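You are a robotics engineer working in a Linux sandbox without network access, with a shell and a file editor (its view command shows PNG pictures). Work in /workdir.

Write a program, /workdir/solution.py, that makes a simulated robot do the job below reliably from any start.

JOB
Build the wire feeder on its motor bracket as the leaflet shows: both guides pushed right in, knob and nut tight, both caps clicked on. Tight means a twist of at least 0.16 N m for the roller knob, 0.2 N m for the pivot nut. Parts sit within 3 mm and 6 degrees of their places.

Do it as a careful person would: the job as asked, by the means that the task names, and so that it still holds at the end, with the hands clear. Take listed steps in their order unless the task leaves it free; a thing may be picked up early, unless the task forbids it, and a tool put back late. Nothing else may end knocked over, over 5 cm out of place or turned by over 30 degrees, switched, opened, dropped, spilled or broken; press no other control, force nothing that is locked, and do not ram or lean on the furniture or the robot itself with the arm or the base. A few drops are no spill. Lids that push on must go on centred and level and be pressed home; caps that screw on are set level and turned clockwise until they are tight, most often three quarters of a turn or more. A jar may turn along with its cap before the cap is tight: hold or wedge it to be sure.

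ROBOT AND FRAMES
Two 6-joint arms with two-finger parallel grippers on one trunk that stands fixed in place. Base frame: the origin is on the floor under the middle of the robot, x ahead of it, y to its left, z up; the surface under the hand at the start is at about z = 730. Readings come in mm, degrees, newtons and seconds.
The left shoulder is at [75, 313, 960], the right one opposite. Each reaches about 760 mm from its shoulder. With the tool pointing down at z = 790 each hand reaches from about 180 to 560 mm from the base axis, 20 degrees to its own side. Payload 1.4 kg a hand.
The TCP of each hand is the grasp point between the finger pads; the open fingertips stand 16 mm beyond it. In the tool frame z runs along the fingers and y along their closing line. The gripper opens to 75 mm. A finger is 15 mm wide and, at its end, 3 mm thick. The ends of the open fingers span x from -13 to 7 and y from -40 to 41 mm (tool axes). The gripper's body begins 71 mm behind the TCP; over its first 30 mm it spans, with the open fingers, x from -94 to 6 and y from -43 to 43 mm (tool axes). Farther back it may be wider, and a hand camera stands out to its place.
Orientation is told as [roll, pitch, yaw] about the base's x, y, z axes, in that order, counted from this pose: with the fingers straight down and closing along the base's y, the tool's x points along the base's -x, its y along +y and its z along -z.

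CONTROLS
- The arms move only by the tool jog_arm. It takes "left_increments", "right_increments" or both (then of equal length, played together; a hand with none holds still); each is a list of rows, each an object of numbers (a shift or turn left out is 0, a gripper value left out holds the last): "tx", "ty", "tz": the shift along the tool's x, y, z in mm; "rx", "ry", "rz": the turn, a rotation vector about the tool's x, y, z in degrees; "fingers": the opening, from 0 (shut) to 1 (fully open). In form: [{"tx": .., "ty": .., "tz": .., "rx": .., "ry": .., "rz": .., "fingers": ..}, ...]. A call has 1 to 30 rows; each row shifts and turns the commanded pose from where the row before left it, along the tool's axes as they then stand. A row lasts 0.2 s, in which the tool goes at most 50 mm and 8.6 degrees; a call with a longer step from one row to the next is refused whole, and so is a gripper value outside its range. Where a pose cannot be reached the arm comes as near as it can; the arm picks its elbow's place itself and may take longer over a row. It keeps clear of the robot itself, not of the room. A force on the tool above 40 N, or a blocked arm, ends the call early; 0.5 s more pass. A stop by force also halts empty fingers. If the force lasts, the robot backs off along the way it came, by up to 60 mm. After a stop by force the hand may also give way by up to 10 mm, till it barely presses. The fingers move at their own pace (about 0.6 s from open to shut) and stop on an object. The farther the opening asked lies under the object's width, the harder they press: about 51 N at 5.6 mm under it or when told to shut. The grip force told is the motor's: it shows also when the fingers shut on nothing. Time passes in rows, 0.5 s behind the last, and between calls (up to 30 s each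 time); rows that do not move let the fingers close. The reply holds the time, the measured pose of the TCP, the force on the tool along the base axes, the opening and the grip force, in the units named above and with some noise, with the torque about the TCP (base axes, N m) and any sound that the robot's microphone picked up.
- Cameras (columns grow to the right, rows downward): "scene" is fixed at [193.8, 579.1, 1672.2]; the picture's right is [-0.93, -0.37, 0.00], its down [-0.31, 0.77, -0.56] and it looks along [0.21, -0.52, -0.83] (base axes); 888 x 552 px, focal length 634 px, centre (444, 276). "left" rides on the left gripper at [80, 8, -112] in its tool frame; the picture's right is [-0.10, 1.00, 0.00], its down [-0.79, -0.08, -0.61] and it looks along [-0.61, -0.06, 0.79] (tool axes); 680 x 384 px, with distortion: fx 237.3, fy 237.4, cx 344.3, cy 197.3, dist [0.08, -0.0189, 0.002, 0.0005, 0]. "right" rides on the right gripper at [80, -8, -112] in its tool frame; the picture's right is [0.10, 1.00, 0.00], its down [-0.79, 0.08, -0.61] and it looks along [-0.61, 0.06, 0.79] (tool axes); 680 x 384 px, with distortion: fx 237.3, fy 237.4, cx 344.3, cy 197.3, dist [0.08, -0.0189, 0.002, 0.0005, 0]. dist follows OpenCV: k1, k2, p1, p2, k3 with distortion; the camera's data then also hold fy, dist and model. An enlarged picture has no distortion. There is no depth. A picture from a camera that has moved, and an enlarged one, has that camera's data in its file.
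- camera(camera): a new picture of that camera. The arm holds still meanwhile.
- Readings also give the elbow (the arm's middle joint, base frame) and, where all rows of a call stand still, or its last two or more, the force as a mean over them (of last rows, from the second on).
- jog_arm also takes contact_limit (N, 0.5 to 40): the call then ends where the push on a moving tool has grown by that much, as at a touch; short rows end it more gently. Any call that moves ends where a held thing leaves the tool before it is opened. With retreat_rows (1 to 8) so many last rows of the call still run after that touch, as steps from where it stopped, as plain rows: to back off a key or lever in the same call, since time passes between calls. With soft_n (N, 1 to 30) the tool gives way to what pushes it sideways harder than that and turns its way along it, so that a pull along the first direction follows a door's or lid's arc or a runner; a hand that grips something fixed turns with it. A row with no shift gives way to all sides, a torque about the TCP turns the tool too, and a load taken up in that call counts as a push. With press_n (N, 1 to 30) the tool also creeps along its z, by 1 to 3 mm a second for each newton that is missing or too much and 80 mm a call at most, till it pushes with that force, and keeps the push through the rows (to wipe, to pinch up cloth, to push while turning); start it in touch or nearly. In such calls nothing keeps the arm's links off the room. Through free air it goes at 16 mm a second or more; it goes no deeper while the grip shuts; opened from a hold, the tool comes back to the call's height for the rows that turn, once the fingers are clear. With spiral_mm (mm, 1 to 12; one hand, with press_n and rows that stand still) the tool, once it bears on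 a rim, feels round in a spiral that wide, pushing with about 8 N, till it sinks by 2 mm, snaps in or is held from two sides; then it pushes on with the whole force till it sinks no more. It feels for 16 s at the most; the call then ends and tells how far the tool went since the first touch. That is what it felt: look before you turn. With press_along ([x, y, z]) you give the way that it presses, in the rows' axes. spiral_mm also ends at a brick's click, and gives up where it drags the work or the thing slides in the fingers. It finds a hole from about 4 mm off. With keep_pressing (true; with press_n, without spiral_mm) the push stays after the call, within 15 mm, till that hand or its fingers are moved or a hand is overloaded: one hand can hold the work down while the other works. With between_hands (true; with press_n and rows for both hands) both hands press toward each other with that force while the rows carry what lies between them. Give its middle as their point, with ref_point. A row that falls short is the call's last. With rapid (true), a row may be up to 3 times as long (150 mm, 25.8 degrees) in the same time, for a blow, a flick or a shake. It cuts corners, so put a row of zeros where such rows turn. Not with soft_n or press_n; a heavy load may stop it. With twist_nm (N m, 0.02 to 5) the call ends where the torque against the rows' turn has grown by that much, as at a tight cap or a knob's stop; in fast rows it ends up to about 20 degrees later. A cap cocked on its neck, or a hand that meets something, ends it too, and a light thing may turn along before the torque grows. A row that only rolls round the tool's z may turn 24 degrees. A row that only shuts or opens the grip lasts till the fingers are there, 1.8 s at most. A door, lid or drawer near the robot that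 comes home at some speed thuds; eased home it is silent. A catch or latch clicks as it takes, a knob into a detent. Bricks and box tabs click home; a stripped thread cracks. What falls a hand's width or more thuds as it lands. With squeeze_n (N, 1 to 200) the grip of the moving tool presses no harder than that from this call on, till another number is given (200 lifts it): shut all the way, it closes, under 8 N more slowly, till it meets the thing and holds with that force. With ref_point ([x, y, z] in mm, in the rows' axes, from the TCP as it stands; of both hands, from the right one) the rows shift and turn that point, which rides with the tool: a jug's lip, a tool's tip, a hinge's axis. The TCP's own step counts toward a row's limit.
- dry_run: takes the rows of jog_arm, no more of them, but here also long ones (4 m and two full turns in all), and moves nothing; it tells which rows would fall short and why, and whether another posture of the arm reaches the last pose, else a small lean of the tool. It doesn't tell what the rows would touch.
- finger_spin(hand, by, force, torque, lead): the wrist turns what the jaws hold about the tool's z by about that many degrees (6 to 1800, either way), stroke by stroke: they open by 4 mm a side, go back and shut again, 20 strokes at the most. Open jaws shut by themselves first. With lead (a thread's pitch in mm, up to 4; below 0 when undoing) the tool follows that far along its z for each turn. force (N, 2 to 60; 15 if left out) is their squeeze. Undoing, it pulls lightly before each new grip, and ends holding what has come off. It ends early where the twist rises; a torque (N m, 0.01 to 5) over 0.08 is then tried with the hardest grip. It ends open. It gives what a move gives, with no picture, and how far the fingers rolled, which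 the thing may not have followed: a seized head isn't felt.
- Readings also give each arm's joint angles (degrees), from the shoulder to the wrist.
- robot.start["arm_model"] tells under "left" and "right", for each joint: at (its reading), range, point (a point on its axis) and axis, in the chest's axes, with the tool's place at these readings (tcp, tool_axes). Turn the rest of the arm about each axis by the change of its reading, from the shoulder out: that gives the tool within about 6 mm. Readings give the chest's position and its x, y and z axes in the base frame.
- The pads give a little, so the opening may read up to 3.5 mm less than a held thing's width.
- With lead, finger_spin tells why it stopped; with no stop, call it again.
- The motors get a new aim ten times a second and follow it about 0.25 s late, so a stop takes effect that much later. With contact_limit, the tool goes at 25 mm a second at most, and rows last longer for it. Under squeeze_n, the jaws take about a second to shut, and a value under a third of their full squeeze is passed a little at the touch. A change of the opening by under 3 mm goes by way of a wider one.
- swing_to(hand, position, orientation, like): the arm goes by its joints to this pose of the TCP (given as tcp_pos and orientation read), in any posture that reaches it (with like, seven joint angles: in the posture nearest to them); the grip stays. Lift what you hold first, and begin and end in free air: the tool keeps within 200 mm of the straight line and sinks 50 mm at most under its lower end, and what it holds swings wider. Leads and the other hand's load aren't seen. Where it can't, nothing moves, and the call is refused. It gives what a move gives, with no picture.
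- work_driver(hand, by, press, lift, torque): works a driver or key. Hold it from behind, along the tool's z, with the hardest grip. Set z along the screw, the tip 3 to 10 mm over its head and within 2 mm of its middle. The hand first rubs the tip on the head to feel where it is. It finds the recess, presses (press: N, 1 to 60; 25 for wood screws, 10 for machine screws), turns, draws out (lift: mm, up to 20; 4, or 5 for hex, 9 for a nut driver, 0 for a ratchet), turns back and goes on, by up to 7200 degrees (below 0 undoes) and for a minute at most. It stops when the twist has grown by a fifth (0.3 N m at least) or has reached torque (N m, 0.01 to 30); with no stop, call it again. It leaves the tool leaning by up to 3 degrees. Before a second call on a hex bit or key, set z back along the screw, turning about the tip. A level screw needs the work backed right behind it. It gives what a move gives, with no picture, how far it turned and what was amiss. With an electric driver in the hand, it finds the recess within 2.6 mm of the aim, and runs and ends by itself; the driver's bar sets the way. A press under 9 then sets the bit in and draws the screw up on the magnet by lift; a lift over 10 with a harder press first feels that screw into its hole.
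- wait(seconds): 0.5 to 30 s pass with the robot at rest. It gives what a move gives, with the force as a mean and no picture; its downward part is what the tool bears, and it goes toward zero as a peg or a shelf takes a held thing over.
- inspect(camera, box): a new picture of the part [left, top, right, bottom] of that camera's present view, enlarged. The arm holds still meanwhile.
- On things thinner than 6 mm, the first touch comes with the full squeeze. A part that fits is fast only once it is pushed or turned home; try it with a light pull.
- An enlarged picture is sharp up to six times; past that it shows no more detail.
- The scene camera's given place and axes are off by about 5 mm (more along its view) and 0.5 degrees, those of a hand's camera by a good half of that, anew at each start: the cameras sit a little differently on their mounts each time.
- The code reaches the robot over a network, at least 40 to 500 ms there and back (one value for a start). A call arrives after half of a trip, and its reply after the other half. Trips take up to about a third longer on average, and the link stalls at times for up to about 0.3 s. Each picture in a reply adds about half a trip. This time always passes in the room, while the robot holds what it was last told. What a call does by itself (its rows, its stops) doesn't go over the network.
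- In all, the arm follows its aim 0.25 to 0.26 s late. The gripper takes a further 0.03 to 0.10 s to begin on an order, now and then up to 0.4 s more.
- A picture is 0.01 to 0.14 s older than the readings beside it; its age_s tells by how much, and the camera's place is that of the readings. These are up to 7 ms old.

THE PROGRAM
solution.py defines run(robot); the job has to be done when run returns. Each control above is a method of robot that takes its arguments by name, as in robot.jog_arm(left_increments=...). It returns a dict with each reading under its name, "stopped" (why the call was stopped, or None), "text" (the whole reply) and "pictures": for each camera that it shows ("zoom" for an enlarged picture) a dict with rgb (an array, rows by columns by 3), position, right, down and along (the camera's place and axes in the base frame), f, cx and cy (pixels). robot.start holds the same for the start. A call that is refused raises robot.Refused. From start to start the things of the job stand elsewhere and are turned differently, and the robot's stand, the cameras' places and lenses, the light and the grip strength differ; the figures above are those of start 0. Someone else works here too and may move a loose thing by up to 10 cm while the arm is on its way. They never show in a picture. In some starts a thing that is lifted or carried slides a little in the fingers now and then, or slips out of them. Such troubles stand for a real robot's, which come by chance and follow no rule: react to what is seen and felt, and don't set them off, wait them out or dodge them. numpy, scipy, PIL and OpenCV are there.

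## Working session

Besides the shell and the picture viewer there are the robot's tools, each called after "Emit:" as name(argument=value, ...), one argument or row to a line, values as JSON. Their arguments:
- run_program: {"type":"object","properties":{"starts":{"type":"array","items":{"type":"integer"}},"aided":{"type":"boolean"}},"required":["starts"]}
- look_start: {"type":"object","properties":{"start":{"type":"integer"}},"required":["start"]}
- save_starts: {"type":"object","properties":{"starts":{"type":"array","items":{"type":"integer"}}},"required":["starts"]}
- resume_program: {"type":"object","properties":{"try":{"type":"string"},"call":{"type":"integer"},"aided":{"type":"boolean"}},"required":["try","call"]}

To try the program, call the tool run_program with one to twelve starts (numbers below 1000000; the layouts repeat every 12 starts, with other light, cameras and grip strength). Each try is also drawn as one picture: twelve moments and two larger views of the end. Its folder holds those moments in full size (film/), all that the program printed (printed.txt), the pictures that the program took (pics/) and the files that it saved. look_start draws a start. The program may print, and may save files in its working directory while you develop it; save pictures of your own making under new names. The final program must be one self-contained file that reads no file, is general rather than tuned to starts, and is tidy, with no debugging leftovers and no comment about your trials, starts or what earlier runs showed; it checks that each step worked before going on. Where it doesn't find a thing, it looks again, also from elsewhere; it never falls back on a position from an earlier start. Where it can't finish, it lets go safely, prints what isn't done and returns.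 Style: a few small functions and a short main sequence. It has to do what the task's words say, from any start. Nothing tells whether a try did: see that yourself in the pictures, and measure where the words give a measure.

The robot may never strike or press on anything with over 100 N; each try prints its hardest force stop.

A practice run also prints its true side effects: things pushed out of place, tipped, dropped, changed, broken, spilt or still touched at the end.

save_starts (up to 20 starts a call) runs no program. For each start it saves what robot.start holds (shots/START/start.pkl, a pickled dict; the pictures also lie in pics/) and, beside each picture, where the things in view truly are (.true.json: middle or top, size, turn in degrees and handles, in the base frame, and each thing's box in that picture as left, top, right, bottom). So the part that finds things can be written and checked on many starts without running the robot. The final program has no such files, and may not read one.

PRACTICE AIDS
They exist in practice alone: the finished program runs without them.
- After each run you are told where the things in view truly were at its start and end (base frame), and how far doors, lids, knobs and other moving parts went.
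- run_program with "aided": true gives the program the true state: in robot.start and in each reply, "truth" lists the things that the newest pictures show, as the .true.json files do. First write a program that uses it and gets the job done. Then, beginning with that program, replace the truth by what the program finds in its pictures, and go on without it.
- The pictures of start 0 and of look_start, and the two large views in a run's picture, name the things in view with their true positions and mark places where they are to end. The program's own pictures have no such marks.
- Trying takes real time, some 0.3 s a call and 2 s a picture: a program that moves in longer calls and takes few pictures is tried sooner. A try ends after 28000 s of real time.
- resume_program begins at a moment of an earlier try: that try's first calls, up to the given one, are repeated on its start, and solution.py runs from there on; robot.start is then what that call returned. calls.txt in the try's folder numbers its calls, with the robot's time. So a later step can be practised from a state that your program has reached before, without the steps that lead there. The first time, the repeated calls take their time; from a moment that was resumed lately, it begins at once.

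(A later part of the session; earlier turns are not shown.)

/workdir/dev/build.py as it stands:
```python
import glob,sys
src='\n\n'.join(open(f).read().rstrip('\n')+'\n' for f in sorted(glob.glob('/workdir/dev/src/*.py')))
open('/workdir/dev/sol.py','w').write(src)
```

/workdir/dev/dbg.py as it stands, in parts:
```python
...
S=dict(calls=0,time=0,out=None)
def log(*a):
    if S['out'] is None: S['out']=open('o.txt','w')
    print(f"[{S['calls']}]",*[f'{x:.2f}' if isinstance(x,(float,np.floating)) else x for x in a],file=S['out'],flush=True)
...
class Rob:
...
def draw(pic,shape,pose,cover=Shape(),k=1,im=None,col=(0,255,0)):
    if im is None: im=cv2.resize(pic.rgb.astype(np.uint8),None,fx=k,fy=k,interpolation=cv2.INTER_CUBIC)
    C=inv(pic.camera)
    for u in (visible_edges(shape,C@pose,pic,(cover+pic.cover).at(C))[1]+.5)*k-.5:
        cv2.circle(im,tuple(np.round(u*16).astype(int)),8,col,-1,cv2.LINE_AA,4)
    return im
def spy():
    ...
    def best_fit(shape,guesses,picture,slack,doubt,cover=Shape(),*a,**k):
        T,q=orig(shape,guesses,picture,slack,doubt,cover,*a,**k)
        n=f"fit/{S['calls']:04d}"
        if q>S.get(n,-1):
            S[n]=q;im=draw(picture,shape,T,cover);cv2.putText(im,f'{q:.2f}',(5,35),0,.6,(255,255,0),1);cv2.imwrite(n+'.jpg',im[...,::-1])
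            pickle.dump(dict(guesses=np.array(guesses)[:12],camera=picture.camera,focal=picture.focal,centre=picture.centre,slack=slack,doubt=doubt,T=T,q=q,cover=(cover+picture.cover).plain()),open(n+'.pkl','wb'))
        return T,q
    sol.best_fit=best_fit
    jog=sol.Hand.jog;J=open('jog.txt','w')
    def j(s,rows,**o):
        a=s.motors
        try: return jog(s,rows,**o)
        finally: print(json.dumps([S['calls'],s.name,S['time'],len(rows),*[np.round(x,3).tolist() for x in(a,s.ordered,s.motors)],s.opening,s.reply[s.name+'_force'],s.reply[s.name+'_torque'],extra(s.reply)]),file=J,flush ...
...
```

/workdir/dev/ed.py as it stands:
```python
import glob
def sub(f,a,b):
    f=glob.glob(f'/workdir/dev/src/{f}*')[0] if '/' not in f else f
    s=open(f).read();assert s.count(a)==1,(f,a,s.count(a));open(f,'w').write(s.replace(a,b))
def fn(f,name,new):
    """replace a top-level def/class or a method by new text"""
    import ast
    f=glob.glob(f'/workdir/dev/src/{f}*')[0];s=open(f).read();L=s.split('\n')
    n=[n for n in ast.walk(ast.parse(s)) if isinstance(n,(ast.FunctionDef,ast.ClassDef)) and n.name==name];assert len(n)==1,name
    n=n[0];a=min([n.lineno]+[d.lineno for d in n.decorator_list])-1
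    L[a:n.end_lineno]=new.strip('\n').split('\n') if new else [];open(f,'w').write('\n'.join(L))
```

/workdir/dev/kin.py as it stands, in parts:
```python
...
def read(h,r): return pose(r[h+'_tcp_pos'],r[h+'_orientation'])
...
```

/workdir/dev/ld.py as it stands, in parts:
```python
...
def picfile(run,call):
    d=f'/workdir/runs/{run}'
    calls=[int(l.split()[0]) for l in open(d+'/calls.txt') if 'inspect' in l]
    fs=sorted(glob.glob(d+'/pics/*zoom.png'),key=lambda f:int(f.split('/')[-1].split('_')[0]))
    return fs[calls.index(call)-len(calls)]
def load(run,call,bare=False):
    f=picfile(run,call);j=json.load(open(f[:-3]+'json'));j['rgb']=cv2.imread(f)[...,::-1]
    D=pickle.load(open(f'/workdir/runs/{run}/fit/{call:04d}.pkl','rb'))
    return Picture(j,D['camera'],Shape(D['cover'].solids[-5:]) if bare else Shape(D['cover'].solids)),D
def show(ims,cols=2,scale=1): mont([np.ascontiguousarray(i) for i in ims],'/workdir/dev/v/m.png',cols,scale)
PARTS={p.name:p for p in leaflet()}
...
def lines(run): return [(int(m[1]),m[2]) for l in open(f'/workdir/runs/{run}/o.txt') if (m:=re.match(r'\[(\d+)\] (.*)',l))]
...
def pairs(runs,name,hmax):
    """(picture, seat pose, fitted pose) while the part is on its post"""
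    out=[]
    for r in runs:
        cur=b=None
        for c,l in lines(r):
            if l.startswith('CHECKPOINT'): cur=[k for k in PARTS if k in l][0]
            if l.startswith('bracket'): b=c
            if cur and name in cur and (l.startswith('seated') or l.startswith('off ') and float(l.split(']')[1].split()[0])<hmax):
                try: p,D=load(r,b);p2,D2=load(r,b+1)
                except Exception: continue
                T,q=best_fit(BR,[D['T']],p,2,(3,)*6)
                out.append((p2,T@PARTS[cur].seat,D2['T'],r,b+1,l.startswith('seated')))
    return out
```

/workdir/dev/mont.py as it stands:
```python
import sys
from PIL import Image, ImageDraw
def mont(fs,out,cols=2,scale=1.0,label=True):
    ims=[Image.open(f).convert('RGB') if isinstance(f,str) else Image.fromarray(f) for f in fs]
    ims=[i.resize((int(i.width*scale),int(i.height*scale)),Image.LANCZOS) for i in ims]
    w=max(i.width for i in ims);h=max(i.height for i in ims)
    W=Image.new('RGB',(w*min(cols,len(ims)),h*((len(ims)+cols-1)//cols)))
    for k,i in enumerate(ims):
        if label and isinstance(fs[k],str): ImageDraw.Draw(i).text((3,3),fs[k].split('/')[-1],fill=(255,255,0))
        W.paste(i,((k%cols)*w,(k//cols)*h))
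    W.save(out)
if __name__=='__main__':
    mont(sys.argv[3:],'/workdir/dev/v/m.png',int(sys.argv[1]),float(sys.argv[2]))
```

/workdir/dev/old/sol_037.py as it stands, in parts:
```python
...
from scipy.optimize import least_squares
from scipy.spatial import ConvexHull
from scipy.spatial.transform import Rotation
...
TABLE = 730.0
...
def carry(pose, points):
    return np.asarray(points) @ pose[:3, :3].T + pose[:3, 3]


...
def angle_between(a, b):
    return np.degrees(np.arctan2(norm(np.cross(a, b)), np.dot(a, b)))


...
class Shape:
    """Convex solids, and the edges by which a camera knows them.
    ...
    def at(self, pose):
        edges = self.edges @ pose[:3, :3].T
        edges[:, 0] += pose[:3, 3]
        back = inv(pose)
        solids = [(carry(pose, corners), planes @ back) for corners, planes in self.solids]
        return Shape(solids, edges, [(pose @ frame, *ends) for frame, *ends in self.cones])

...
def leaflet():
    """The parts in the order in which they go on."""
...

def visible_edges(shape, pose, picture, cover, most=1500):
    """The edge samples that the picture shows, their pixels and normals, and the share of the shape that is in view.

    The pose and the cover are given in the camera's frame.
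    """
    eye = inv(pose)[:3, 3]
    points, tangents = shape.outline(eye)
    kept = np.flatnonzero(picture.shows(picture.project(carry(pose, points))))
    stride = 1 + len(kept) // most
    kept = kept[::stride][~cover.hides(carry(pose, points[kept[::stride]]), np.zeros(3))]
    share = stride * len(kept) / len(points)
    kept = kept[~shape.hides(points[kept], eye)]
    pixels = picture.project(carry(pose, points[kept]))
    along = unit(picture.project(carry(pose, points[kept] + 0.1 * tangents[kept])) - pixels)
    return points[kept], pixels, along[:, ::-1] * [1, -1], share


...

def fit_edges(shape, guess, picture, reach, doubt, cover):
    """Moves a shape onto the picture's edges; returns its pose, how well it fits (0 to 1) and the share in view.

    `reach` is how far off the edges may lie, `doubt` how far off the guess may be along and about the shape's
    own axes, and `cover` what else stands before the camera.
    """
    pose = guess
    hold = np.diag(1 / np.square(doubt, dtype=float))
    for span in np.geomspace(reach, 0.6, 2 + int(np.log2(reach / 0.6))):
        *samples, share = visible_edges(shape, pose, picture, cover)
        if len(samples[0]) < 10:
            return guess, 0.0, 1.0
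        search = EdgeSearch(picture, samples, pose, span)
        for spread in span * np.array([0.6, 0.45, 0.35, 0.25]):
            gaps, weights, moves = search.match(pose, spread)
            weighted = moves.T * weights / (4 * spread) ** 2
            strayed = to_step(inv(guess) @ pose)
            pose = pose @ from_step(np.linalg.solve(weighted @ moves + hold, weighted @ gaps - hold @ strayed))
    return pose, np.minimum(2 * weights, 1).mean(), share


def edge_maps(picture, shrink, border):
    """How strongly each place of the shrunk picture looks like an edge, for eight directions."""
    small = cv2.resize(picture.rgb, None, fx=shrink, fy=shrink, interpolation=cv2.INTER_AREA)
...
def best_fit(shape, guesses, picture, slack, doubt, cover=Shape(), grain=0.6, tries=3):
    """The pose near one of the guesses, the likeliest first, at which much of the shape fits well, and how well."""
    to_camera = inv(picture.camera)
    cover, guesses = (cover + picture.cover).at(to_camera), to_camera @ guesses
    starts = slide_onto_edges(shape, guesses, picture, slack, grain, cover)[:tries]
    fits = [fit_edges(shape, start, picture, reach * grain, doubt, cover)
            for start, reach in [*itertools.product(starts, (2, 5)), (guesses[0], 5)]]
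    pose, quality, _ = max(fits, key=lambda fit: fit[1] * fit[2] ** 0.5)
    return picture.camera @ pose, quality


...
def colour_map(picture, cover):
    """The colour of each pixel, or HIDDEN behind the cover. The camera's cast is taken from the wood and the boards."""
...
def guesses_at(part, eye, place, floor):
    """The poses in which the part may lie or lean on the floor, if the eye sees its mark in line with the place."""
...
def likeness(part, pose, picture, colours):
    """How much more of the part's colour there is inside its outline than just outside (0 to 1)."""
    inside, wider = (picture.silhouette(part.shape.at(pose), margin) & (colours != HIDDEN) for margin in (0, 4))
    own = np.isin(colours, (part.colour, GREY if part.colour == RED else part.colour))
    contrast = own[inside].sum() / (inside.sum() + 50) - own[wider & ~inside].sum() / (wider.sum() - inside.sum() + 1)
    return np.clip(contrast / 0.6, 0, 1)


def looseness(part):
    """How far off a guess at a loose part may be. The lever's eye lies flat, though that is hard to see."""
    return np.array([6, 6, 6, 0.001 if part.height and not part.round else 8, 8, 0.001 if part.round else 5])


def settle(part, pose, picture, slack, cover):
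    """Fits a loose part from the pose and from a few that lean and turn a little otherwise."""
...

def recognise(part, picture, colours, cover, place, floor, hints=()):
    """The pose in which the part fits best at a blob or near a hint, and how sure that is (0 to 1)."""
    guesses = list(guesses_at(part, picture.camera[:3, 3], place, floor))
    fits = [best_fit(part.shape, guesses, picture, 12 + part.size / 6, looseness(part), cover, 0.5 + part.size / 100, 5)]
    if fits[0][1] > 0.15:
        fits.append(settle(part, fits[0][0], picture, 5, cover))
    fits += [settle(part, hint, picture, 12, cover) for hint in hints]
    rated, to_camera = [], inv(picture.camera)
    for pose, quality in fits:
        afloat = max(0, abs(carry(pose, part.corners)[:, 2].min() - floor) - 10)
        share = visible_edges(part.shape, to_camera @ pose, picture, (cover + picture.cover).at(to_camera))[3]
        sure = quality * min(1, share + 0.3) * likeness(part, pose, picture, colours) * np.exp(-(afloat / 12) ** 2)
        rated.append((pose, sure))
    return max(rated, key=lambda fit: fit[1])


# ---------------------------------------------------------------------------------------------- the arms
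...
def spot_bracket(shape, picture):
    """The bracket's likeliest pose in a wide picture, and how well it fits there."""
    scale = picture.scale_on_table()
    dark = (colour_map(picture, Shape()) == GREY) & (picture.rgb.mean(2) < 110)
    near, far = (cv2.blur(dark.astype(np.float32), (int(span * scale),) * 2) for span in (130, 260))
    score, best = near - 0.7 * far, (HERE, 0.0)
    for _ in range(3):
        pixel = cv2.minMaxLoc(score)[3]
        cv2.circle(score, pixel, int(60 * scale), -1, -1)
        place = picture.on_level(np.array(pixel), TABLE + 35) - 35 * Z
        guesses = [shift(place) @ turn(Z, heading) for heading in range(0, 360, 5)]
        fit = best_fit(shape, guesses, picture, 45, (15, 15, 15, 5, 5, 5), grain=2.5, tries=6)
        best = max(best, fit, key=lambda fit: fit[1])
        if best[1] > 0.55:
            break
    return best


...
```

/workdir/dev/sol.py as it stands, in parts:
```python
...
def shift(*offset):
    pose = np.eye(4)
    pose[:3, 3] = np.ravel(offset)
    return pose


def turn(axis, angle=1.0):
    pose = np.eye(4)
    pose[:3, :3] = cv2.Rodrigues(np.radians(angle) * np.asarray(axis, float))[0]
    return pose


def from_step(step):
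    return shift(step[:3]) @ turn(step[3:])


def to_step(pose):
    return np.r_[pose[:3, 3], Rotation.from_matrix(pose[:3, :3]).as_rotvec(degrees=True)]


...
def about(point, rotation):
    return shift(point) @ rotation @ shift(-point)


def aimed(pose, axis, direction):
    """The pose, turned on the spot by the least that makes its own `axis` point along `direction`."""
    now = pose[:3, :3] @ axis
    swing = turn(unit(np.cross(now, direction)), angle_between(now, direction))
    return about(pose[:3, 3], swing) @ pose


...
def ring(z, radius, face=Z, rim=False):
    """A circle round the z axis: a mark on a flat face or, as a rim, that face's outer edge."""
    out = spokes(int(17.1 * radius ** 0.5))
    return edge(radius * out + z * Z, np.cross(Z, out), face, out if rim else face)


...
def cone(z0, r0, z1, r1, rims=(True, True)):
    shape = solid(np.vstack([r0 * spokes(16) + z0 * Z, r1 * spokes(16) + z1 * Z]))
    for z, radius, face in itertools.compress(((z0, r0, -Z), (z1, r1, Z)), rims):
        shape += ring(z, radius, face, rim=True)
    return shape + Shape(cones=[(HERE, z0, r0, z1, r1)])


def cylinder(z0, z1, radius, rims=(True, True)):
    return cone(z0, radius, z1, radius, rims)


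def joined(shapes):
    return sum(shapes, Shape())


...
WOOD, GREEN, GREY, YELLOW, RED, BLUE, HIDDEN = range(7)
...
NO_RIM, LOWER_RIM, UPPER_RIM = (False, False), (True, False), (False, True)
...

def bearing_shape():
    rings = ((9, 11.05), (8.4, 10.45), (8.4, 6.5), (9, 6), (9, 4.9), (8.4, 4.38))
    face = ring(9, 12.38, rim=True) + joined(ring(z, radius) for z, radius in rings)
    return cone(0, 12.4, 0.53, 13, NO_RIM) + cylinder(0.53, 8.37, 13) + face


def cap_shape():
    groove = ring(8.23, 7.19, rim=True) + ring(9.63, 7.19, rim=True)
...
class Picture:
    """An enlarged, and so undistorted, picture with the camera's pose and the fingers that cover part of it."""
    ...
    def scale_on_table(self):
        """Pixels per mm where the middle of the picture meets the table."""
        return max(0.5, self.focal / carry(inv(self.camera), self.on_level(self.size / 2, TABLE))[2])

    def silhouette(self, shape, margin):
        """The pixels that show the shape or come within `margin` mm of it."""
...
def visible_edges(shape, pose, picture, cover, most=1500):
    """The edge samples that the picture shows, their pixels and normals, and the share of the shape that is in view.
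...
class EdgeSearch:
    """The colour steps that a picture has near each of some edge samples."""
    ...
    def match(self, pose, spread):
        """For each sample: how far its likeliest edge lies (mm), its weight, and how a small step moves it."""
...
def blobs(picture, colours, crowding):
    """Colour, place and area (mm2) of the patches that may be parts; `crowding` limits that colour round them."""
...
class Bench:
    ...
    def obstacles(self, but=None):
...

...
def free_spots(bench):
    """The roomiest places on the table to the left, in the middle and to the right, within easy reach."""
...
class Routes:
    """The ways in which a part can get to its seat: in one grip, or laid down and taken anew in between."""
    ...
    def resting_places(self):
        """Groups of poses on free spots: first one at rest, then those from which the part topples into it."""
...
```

```bash
cd /workdir/dev && cat > e1.py <<'E'
from ld import *
def fe(shape, guess, picture, reach, doubt, cover):
    pose = guess
    hold = np.diag(1 / np.square(doubt, dtype=float))
    for span in np.geomspace(reach, 0.6, 2 + int(np.log2(reach / 0.6))):
        *samples, share = visible_edges(shape, pose, picture, cover)
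        if len(samples[0]) < 10: return guess,0,0,0,0
        search = EdgeSearch(picture, samples, pose, span)
        for spread in span * np.array([0.6, 0.45, 0.35, 0.25]):
            gaps, weights, moves = search.match(pose, spread)
            weighted = moves.T * weights / (4 * spread) ** 2
            strayed = to_step(inv(guess) @ pose)
            pose = pose @ from_step(np.linalg.solve(weighted @ moves + hold, weighted @ gaps - hold @ strayed))
    w=np.minimum(2*weights,1);P=search.pixels/np.median(search.scale)
    r=1/np.exp(-np.sum((P[:,None]-P)**2,2)/.5**2).sum(1)
    return pose,w.mean(),r@w/r.sum(),r.sum(),r@w
if __name__=='__main__':
  for run,c,name in [('037_start44',k,'bearing cap') for k in (739,742,747,749)]+[('037_start40',k,'pressure bearing') for k in (795,797,823)]:
    p,D=load(run,c);part=PARTS[name];C=inv(p.camera);cov=p.cover.at(C)
    top=shift(12*Z);up=aimed(D['T']@top,Z,Z)@inv(top)
    for T,dt in((D['T'],8),(up,2),(up,8)):
        P,*q=fe(part.shape,C@T,p,1.5,(6,6,6,dt,dt,.001),cov);print(c,(p.camera@P)[:3,2],np.array(q))
  for c in (756,759,780):
    p,D=load('037_start44',c);part=PARTS['bearing cap'];C=inv(p.camera);cov=p.cover.at(C)
    for t in (0,10,20,-20):
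        P,*q=fe(part.shape,C@D['T']@about(12*Z,turn(Y,t)),p,2,(4,1,4,1.5,5,.001),cov);print(c,t,to_step(inv(D['T'])@p.camera@P)[3:5],np.array(q))
E
python3 e1.py
```

```text
739 [-0.35  0.    0.94] [ 0.73  0.62 74.18 46.2 ]
739 [0.01 0.   1.  ] [  0.7    0.66 105.58  70.17]
739 [0.01 0.01 1.  ] [  0.7    0.67 104.58  70.13]
742 [-0.29 -0.07  0.95] [ 0.78  0.7  72.07 50.46]
742 [0.01 0.   1.  ] [ 0.75  0.7  96.73 67.24]
742 [0.01 0.01 1.  ] [ 0.75  0.7  96.61 67.22]
747 [-0.3   0.03  0.95] [ 0.77  0.65 71.69 46.95]
747 [0.   0.01 1.  ] [ 0.7   0.64 93.35 59.72]
747 [-0.    0.02  1.  ] [ 0.71  0.64 90.48 57.77]
749 [-0.29  0.02  0.96] [ 0.78  0.71 61.56 43.62]
749 [0.   0.01 1.  ] [ 0.7   0.64 86.13 54.72]
749 [-0.03  0.02  1.  ] [ 0.65  0.58 83.32 48.71]
795 [-1.    0.01 -0.01] [ 0.52  0.5  68.35 34.09]
795 [ 0. -0.  1.] [  0.04   0.04 305.29  12.86]
795 [ 0. -0.  1.] [  0.04   0.04 305.26  12.82]
797 [1.   0.   0.02] [ 0.52  0.49 75.14 36.98]
797 [ 0. -0.  1.] [  0.04   0.04 304.97  12.31]
797 [0.01 0.   1.  ] [  0.04   0.04 304.83  12.31]
823 [1.   0.01 0.05] [ 0.37  0.35 81.63 28.83]
823 [-0.  0.  1.] [  0.05   0.05 341.99  15.45]
823 [-0.01  0.    1.  ] [  0.05   0.05 342.87  16.12]
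756 0 [-0.05  0.25] [ 0.59  0.53 61.02 32.59]
756 10 [-0.14 11.13] [ 0.31  0.3  67.75 20.41]
756 20 [-0.25 19.21] [ 0.54  0.56 84.01 46.77]
756 -20 [ -0.01 -19.81] [ 0.36  0.31 84.44 25.77]
759 0 [-0.    0.48] [ 0.65  0.61 60.99 37.47]
759 10 [-0.14 12.86] [ 0.49  0.52 75.89 39.75]
759 20 [-0.12 19.91] [ 0.64  0.63 81.76 51.45]
759 -20 [ -0.19 -20.16] [ 0.44  0.43 82.87 35.95]
780 0 [0.19 0.33] [ 0.52  0.5  68.65 34.26]
780 10 [0.08 9.86] [ 0.51  0.51 59.15 30.27]
780 20 [ 0.22 21.47] [ 0.56  0.58 72.35 42.27]
780 -20 [ -0.02 -19.57] [ 0.5   0.46 87.48 40.61]
```

```bash
cd /workdir/dev && python3 - <<'E'
from ed import *
sub('00_','from scipy.spatial import ConvexHull','from scipy.spatial import ConvexHull, KDTree')
fn('30_','fit_edges','''
def fit_edges(shape, guess, picture, reach, doubt, cover):
    """Moves a shape onto the picture's edges; returns its pose, how well it fits (0 to 1) and how much it explains.

    `reach` is how far off the edges may lie, `doubt` how far off the guess may be along and about the shape's
    own axes, and `cover` what else stands before the camera.
    """
    pose = guess
    hold = np.diag(1 / np.square(doubt, dtype=float))
    for span in np.geomspace(reach, 0.6, 2 + int(np.log2(reach / 0.6))):
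        *samples, _ = visible_edges(shape, pose, picture, cover)
        if len(samples[0]) < 10:
            return guess, 0.0, 0.0
        search = EdgeSearch(picture, samples, pose, span)
        for spread in span * np.array([0.6, 0.45, 0.35, 0.25]):
            gaps, weights, moves = search.match(pose, spread)
            weighted = moves.T * weights / (4 * spread) ** 2
            strayed = to_step(inv(guess) @ pose)
            pose = pose @ from_step(np.linalg.solve(weighted @ moves + hold, weighted @ gaps - hold @ strayed))
    hits, spots = np.minimum(2 * weights, 1), search.pixels / np.median(search.scale)
    shares = 1 / KDTree(spots).query_ball_point(spots, 0.55, return_length=True)
    return pose, hits.mean(), (shares @ hits) ** 2 / shares.sum()
''')
sub('30_','most=1500','most=np.inf')
sub('30_','stride = 1 + len(kept) // most','stride = 1 + int(len(kept) / most)')
sub('35_','''    """The pose near one of the guesses, the likeliest first, at which much of the shape fits well, and how well."""''','''    """The fit near one of the guesses, the likeliest first, that explains the most."""''')
sub('35_','''    pose, quality, _ = max(fits, key=lambda fit: fit[1] * fit[2] ** 0.5)
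    return picture.camera @ pose, quality''','''    pose, quality, evidence = max(fits, key=lambda fit: fit[2])
    return picture.camera @ pose, quality, evidence''')
import re,glob
for f in glob.glob('src/*.py'):
    s=open(f).read();t=re.sub(r'(\w+), quality = (best_fit|settle)\(',r'\1, quality, _ = \2(',s)
    if t!=s: open(f,'w').write(t)
sub('50_','best = max(best, fit, key=lambda fit: fit[1])\n        if best[1] > 0.55:\n            break\n    return best','best = max(best, fit[:2], key=lambda fit: fit[1])\n        if best[1] > 0.55:\n            break\n    return best')
sub('50_','best = max(best, fit, key','best = max(best, fit[:2], key')
fn('37_','looseness','''
def looseness(part):
    """How far off a guess at a loose part may be."""
    return np.array([6, 6, 6, 8, 8, 0.001 if part.round else 5])
''')
fn('37_','recognise','''
def recognise(part, picture, colours, cover, place, floor, hints=()):
    """The pose in which the part fits best at a blob or near a hint, and how sure that is (0 to 1)."""
    guesses = list(guesses_at(part, picture.camera[:3, 3], place, floor))
    fits = [best_fit(part.shape, guesses, picture, 12 + part.size / 6, looseness(part), cover, 0.5 + part.size / 100, 5)]
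    if fits[0][1] > 0.15:
        fits.append(settle(part, fits[0][0], picture, 5, cover))
    fits += [settle(part, hint, picture, 12, cover) for hint in hints]
    rated, to_camera = [], inv(picture.camera)
    for pose, quality, evidence in fits:
        afloat = max(0, abs(carry(pose, part.corners)[:, 2].min() - floor) - 10)
        share = visible_edges(part.shape, to_camera @ pose, picture, (cover + picture.cover).at(to_camera))[3]
        likely = likeness(part, pose, picture, colours) * np.exp(-(afloat / 12) ** 2)
        rated.append((pose, likely * quality * min(1, share + 0.3, evidence / 30), likely * evidence))
    return max(rated, key=lambda fit: fit[2])[:2]
''')
sub('/workdir/dev/dbg.py','T,q=orig(shape','T,q,e=orig(shape')
sub('/workdir/dev/dbg.py','return T,q\n','return T,q,e\n')
sub('/workdir/dev/dbg.py',"f'{q:.2f}',(5,35)","f'{q:.2f} {e:.0f}',(5,35)")
sub('/workdir/dev/dbg.py',"if q>S.get(n,-1):\n            S[n]=q;","if q*e>S.get(n,-1):\n            S[n]=q*e;")
E
python3 build.py; cat > e2.py <<'E'
from ld import *
import importlib.util,multiprocessing
tag=sys.argv[1]
if tag=='old':
    sp=importlib.util.spec_from_file_location('o','old/sol_037.py');M=importlib.util.module_from_spec(sp);sys.modules['o']=M;sp.loader.exec_module(M)
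else: M=sol
PP={p.name:p for p in M.leaflet()}
def job(d):
    p,D=load(d['run'],d['call']);cov=Shape(p.cover.solids[:-5]);p.cover=Shape(p.cover.solids[-5:])
    col=M.colour_map(p,cov)
    return {n:M.recognise(PP[n],p,col,cov,d['place'],TABLE+5) for n in d['names']}
D=[d for d in pickle.load(open('ds.pkl','rb')) if d['run'].startswith('037')]
with multiprocessing.Pool(2) as P: R=P.map(job,D,4)
pickle.dump((D,R),open(f'e2_{tag}.pkl','wb'))
E
cat > e3.py <<'E'
from ld import *
for tag in sys.argv[1:]:
    D,R=pickle.load(open(f'e2_{tag}.pkl','rb'));print('==',tag)
    for n in PARTS:
        t=[(r[n][1],d,r[n][0]) for d,r in zip(D,R) if n in r and d['true']==n];f=sorted([r[n][1] for d,r in zip(D,R) if n in r and d['true']!=n])
        e=np.array([abs(angle_between(T[:3,2],Z)-(d['tilt'] if 'guide' not in n else 84)) for s,d,T in t if s>.3])
        print(f'{n:17}',len(t),'true',np.sort([x[0] for x in t])[[0,1,2,3,len(t)//2]],'false',np.array(f[-4:]),'tilt err',np.sort(e)[[len(e)//2,-4,-3,-2,-1]].round(0))
E
time python3 e2.py new; time python3 e2.py old; python3 e3.py old new
```

```text
== old
inlet guide       24 true [0.59 0.62 0.64 0.68 0.8 ] false [] tilt err [ 1.  3.  4. 21. 22.]
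outlet guide      26 true [0.41 0.42 0.45 0.45 0.64] false [0.26 0.27 0.28 0.31] tilt err [ 2.  6.  6.  8. 17.]
drive roller      24 true [0.65 0.7  0.72 0.73 0.78] false [0.28 0.28 0.3  0.32] tilt err [1. 1. 1. 1. 1.]
roller knob       25 true [0.26 0.31 0.37 0.53 0.6 ] false [0.37 0.38 0.42 0.43] tilt err [ 2.  2.  3. 39. 39.]
pressure arm      28 true [0.   0.05 0.24 0.42 0.57] false [0.11 0.13 0.16 0.17] tilt err [  1.   1.   1.   2. 162.]
pivot nut         23 true [0.56 0.57 0.58 0.6  0.72] false [0.22 0.23 0.26 0.31] tilt err [1. 1. 2. 2. 2.]
pressure bearing  22 true [0.67 0.68 0.68 0.71 0.79] false [0.61 0.61 0.62 0.65] tilt err [1. 1. 1. 1. 1.]
bearing cap       19 true [0.7  0.72 0.72 0.74 0.82] false [0.37 0.39 0.42 0.44] tilt err [ 1. 12. 18. 23. 27.]
tension lever     20 true [0.03 0.34 0.57 0.58 0.67] false [0.08 0.76] tilt err [1. 7. 8. 8. 9.]
lever cap         18 true [0.67 0.76 0.77 0.77 0.82] false [0.34 0.36 0.36 0.4 ] tilt err [1. 1. 1. 1. 1.]
== new
inlet guide       24 true [0.59 0.62 0.64 0.67 0.8 ] false [] tilt err [ 1.  3.  3. 21. 22.]
outlet guide      26 true [0.1  0.28 0.35 0.38 0.63] false [0.12 0.14 0.18 0.18] tilt err [ 2.  5.  6.  6. 17.]
drive roller      24 true [0.65 0.7  0.72 0.73 0.78] false [0.16 0.16 0.17 0.2 ] tilt err [1. 1. 1. 1. 1.]
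roller knob       25 true [0.09 0.16 0.26 0.53 0.6 ] false [0.32 0.32 0.32 0.34] tilt err [1. 2. 2. 2. 3.]
pressure arm      28 true [0.   0.04 0.24 0.44 0.58] false [0.1  0.16 0.2  0.25] tilt err [1. 1. 1. 1. 1.]
pivot nut         23 true [0.56 0.57 0.58 0.6  0.72] false [0.1  0.1  0.12 0.17] tilt err [1. 2. 2. 2. 2.]
pressure bearing  22 true [0.67 0.68 0.68 0.71 0.79] false [0.61 0.61 0.62 0.65] tilt err [1. 1. 1. 1. 1.]
bearing cap       19 true [0.55 0.65 0.68 0.72 0.82] false [0.32 0.35 0.35 0.44] tilt err [ 1.  1.  1.  1. 23.]
tension lever     20 true [0.07 0.57 0.59 0.61 0.7 ] false [0.05 0.75] tilt err [ 1.  2.  2.  4. 10.]
lever cap         18 true [0.67 0.76 0.76 0.77 0.82] false [0.15 0.16 0.16 0.24] tilt err [1. 1. 1. 1. 1.]
real	4m41.717s
user	9m3.732s
sys	0m3.342s

real	4m21.686s
user	8m31.695s
sys	0m3.901s
```

```bash
cd /workdir/dev && cat > e4.py <<'E'
from ld import *
D,R=pickle.load(open(f'e2_new.pkl','rb'));ims=[]
for d,r in zip(D,R):
    for n,(T,s) in r.items():
        e=abs(angle_between(T[:3,2],Z)-((d['tilt'] or 0) if 'guide' not in n else 84))
        if (d['true']==n and (s<.42 or e>15 and 'inlet' not in n)) or d['true']!=n and s>.42:
            p,F=load(d['run'],d['call']);im=draw(p,PARTS[n].shape,T);cv2.putText(im,f"{d['run'][-2:]} {d['call']} {n} {s:.2f} true {d['true']}",(5,25),0,.7,(255,255,0),2);ims.append(im)
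print(len(ims));show(ims[:20],4,.7)
E
python3 e4.py
```

```text
30
```

View /workdir/dev/v/m.png

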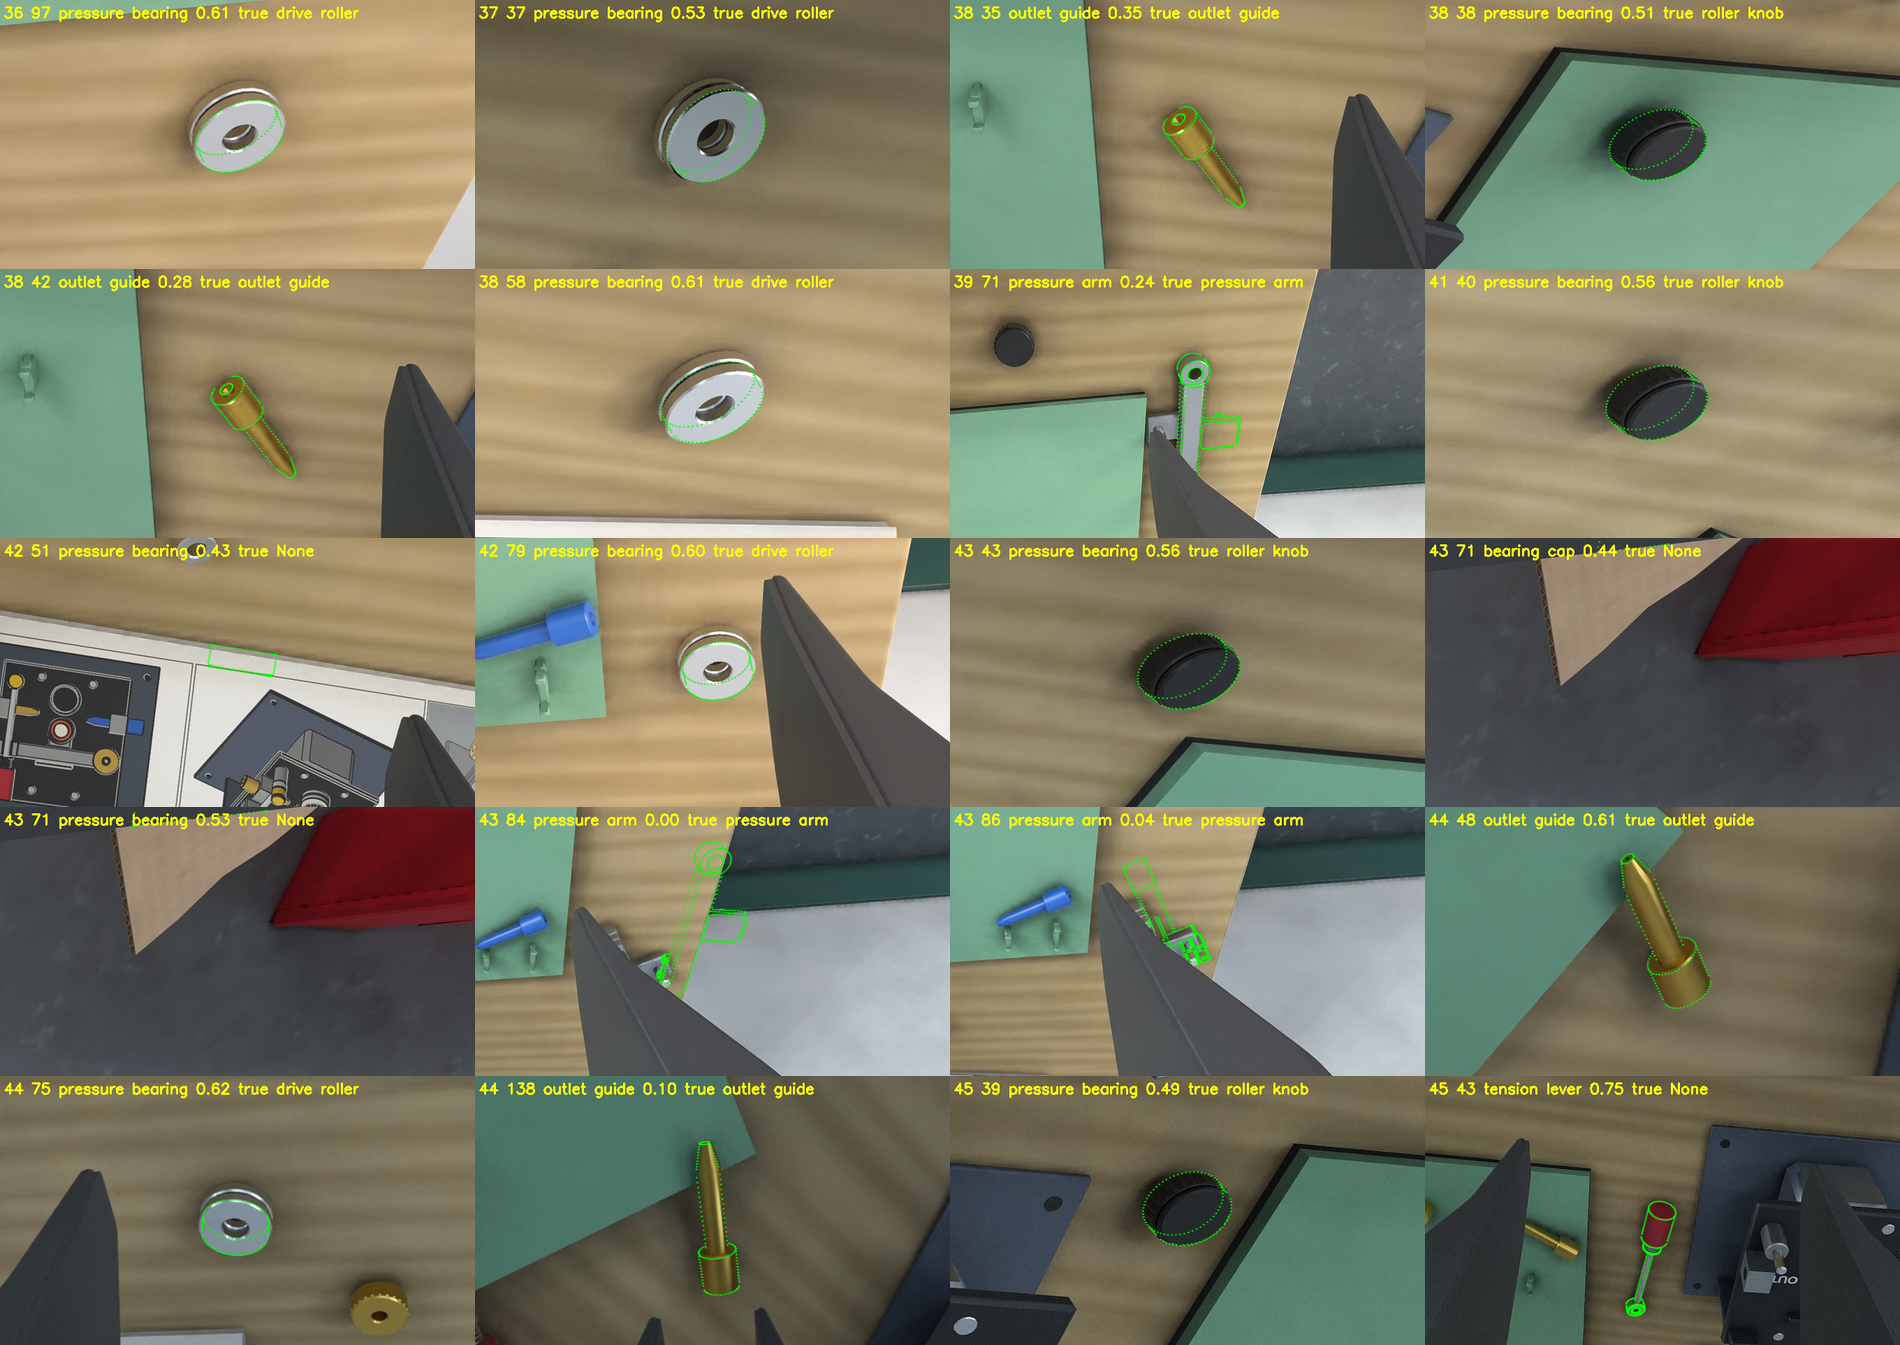

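```bash
cd /workdir/dev && python3 - <<'E'
from ed import *
fn('20_','bearing_shape','''
def bearing_shape():
    rings = ((9, 11.05), (8.4, 10.45), (8.4, 6.5), (9, 6), (9, 4.9), (8.4, 4.38))
    face = ring(9, 12.38, rim=True) + joined(ring(z, radius) for z, radius in rings)
    body = cone(0, 12.4, 0.53, 13, NO_RIM) + cylinder(0.53, 8.37, 13)
    return body + face + joined(ring(9 - z, radius, -Z) for z, radius in rings)
''')
sub('37_','min(1, share + 0.3, evidence / 30)','min(1, share + 0.3, evidence / 20)')
E
python3 build.py; python3 - <<'E'
from ld import *
run='037_start40'
for c,c2 in((50,53),(58,59),(53,53),(59,59)):
    p,D=load(run,c2);f=picfile(run,c);j=json.load(open(f[:-3]+'json'));j['rgb']=cv2.imread(f)[...,::-1]
    p=Picture(j,D['camera'],Shape(p.cover.solids[-5:]));col=colour_map(p,Shape())
    part=PARTS['pressure bearing'];T,s=recognise(part,p,col,Shape(),np.array([500,-476,744.]),735)
    ins=p.silhouette(part.shape.at(T),0);print(c,s,T[:3,2],np.bincount(col[ins],minlength=7),p.scale_on_table(),[(k,pl,a) for k,pl,a in blobs(p,col,.6) if k==RED])
    logs = np.log(cv2.GaussianBlur(p.rgb, (0, 0), 1.0) + 6);t=(logs[...,::2]-logs[...,1:2])[ins];print(t[np.argsort(-t[:,0])[[0,20,50,100]]].ravel())
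D,R=pickle.load(open(f'e2_new.pkl','rb'))
for n in ('pressure bearing','tension lever'):
  o=[]
  for d,r in zip(D,R):
    if d['true']==n and n in r and r[n][1]>.5:
        p,F=load(d['run'],d['call']);col=colour_map(p,Shape());ins=p.silhouette(PARTS[n].shape.at(r[n][0]),0)&(col!=HIDDEN);o.append((col[ins]==RED).mean())
  print(n,np.sort(o))
E
```

```text
50 0.6023933035117223 [ 0.1  -0.46  0.88] [255  37 567   0  26   0   0] 1.536176969628606 []
[ 0.52 -0.32  0.44 -0.23  0.33 -0.18  0.22 -0.09]
58 0.6292236120819266 [ 0.09 -0.46  0.88] [ 498  114 1212    0  124    0    0] 1.4505196480772138 [(4, array([ 709.21, -255.44,  744.  ]), np.float64(155.4382713036759))]
[ 0.6  -0.43  0.57 -0.4   0.54 -0.34  0.46 -0.28]
53 0.6721666749229109 [ 0.09 -0.46  0.88] [1990  817 4495    0  845    0    0] 4.041855757799635 [(4, array([ 501.72, -482.49,  744.  ]), np.float64(113.58553182275948))]
[ 0.59 -0.4   0.59 -0.41  0.59 -0.4   0.58 -0.4 ]
59 0.7801103455212377 [ 0.08 -0.46  0.88] [3209 1589 7844    0 1931    0    0] 5.500998133523627 [(4, array([ 504.42, -483.43,  744.  ]), np.float64(134.14670636617018))]
[ 0.61 -0.44  0.6  -0.44  0.6  -0.43  0.6  -0.44]
pressure bearing [0.1  0.13 0.24 0.25 0.25 0.26 0.26 0.27 0.27 0.28 0.3  0.31 0.31 0.32 0.34 0.34 0.34 0.34 0.35 0.35 0.36 0.37]
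tension lever [0.   0.19 0.31 0.31 0.32 0.38 0.39 0.4  0.43 0.46 0.46 0.48 0.48 0.48 0.48 0.51 0.54 0.55 0.63]
```

```bash
cd /workdir/dev && cat > g1.py <<'E'
from ld import *
def bench(run,ck):
    b=pickle.load(gzip.open(f'../runs/{run}/ck_{ck}.pkl','rb'))[0]
    names=[p.name for p in b.mounted];new=leaflet()
    for p,q in zip(b.parts,new): q.pose,q.sure,q.fast,q.seat=p.pose,p.sure,p.fast,p.seat
    b.parts=new;b.mounted=[p for p in new if p.name in names]
    for h in b.hands: h.__dict__.setdefault('barred',[])
    return b
def first_ck(run,name): return ([c for c,l in lines(run) if l.startswith('CHECKPOINT '+name)] or [None])[0]
def gmap(b,poses=(),part=None):
    g=b.ground;im=np.zeros(g.levels.shape+(3,),np.uint8);im[g.levels==0]=(150,120,80);im[g.levels==10]=(60,160,90);im[g.levels==23]=(255,255,255)
    im=cv2.resize(im,None,fx=2,fy=2,interpolation=0)
    def put(s,col):
        for c,_ in s.solids: cv2.polylines(im,[cv2.convexHull((c[:,:2]-g.CORNER)[:,::-1].astype(np.int32))],True,col,1)
    put(b.obstacles(),(0,0,255))
    for T in poses: put(part.shape.at(T),(255,0,0))
    return im[:640,100:1300][::-1,::-1]
if __name__=='__main__':
  ims=[]
  for run in ('037_start38','037_start47','037_start36','037_start46'):
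    b=bench(run,first_ck(run,'tension'));p=b.parts[8];R=Routes(b,p);G=[g[0] for g in R.resting_places()];print(len(G),list(free_spots(b)));ims.append(gmap(b,G,p))
    print(R.direct.min(2).round(0))
  show(ims,2,.7)
E
python3 g1.py
```

```text
27 [array([378., 200., 740.]), array([268.,  38., 730.]), array([ 420., -178.,  730.])]
[[ 3.  3.  3.  3.  2.  2.  4.  2.  2.  3.  3.  3.  3.  3.  3.  2.  2.  3.  3.  3.  2.  2.  3.  3.]
 [ 2.  2.  2.  2.  2.  2.  2.  2.  2.  2.  2.  2.  2.  2.  2.  2.  3. inf inf inf  3.  2.  2.  2.]]
38 [array([340., 200., 730.]), array([336., 150., 730.]), array([ 370., -220.,  730.])]
[[ 5.  7. inf  5.  5. inf inf inf  5.  5. inf  7.  5.  4.  4.  4.  4.  4.  4.  4.  4.  4.  4.  4.]
 [ 2.  2.  2.  2.  2.  2.  2.  2.  2.  2.  2.  2.  2.  2.  2.  2.  2.  2.  2.  2.  2.  2.  2.  2.]]
20 [array([292., 232., 730.]), array([ 294., -140.,  730.]), array([ 294., -200.,  730.])]
[[ 3.  3.  3.  3.  3.  4.  4.  4.  3.  3.  3.  3.  3.  3.  4.  4.  4.  3.  3.  3.  4.  4.  4.  3.]
 [ 4.  5.  5.  5.  4. inf inf inf  4.  5.  5.  5.  4.  4.  4.  4.  4.  4.  4.  4.  4.  4.  4.  4.]]
28 [array([388., 208., 740.]), array([280., -18., 730.]), array([ 440., -146.,  730.])]
[[ 2.  3.  2.  2.  4. inf inf inf  4.  2.  2.  3.  2.  2.  2.  2.  3.  3.  2.  3.  3.  2.  2.  2.]
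 [ 2.  2.  2.  2.  2.  2.  2.  2.  2.  2.  2.  2.  2.  2.  2.  2.  2.  2.  3.  2.  2.  2.  2.  2.]]
```

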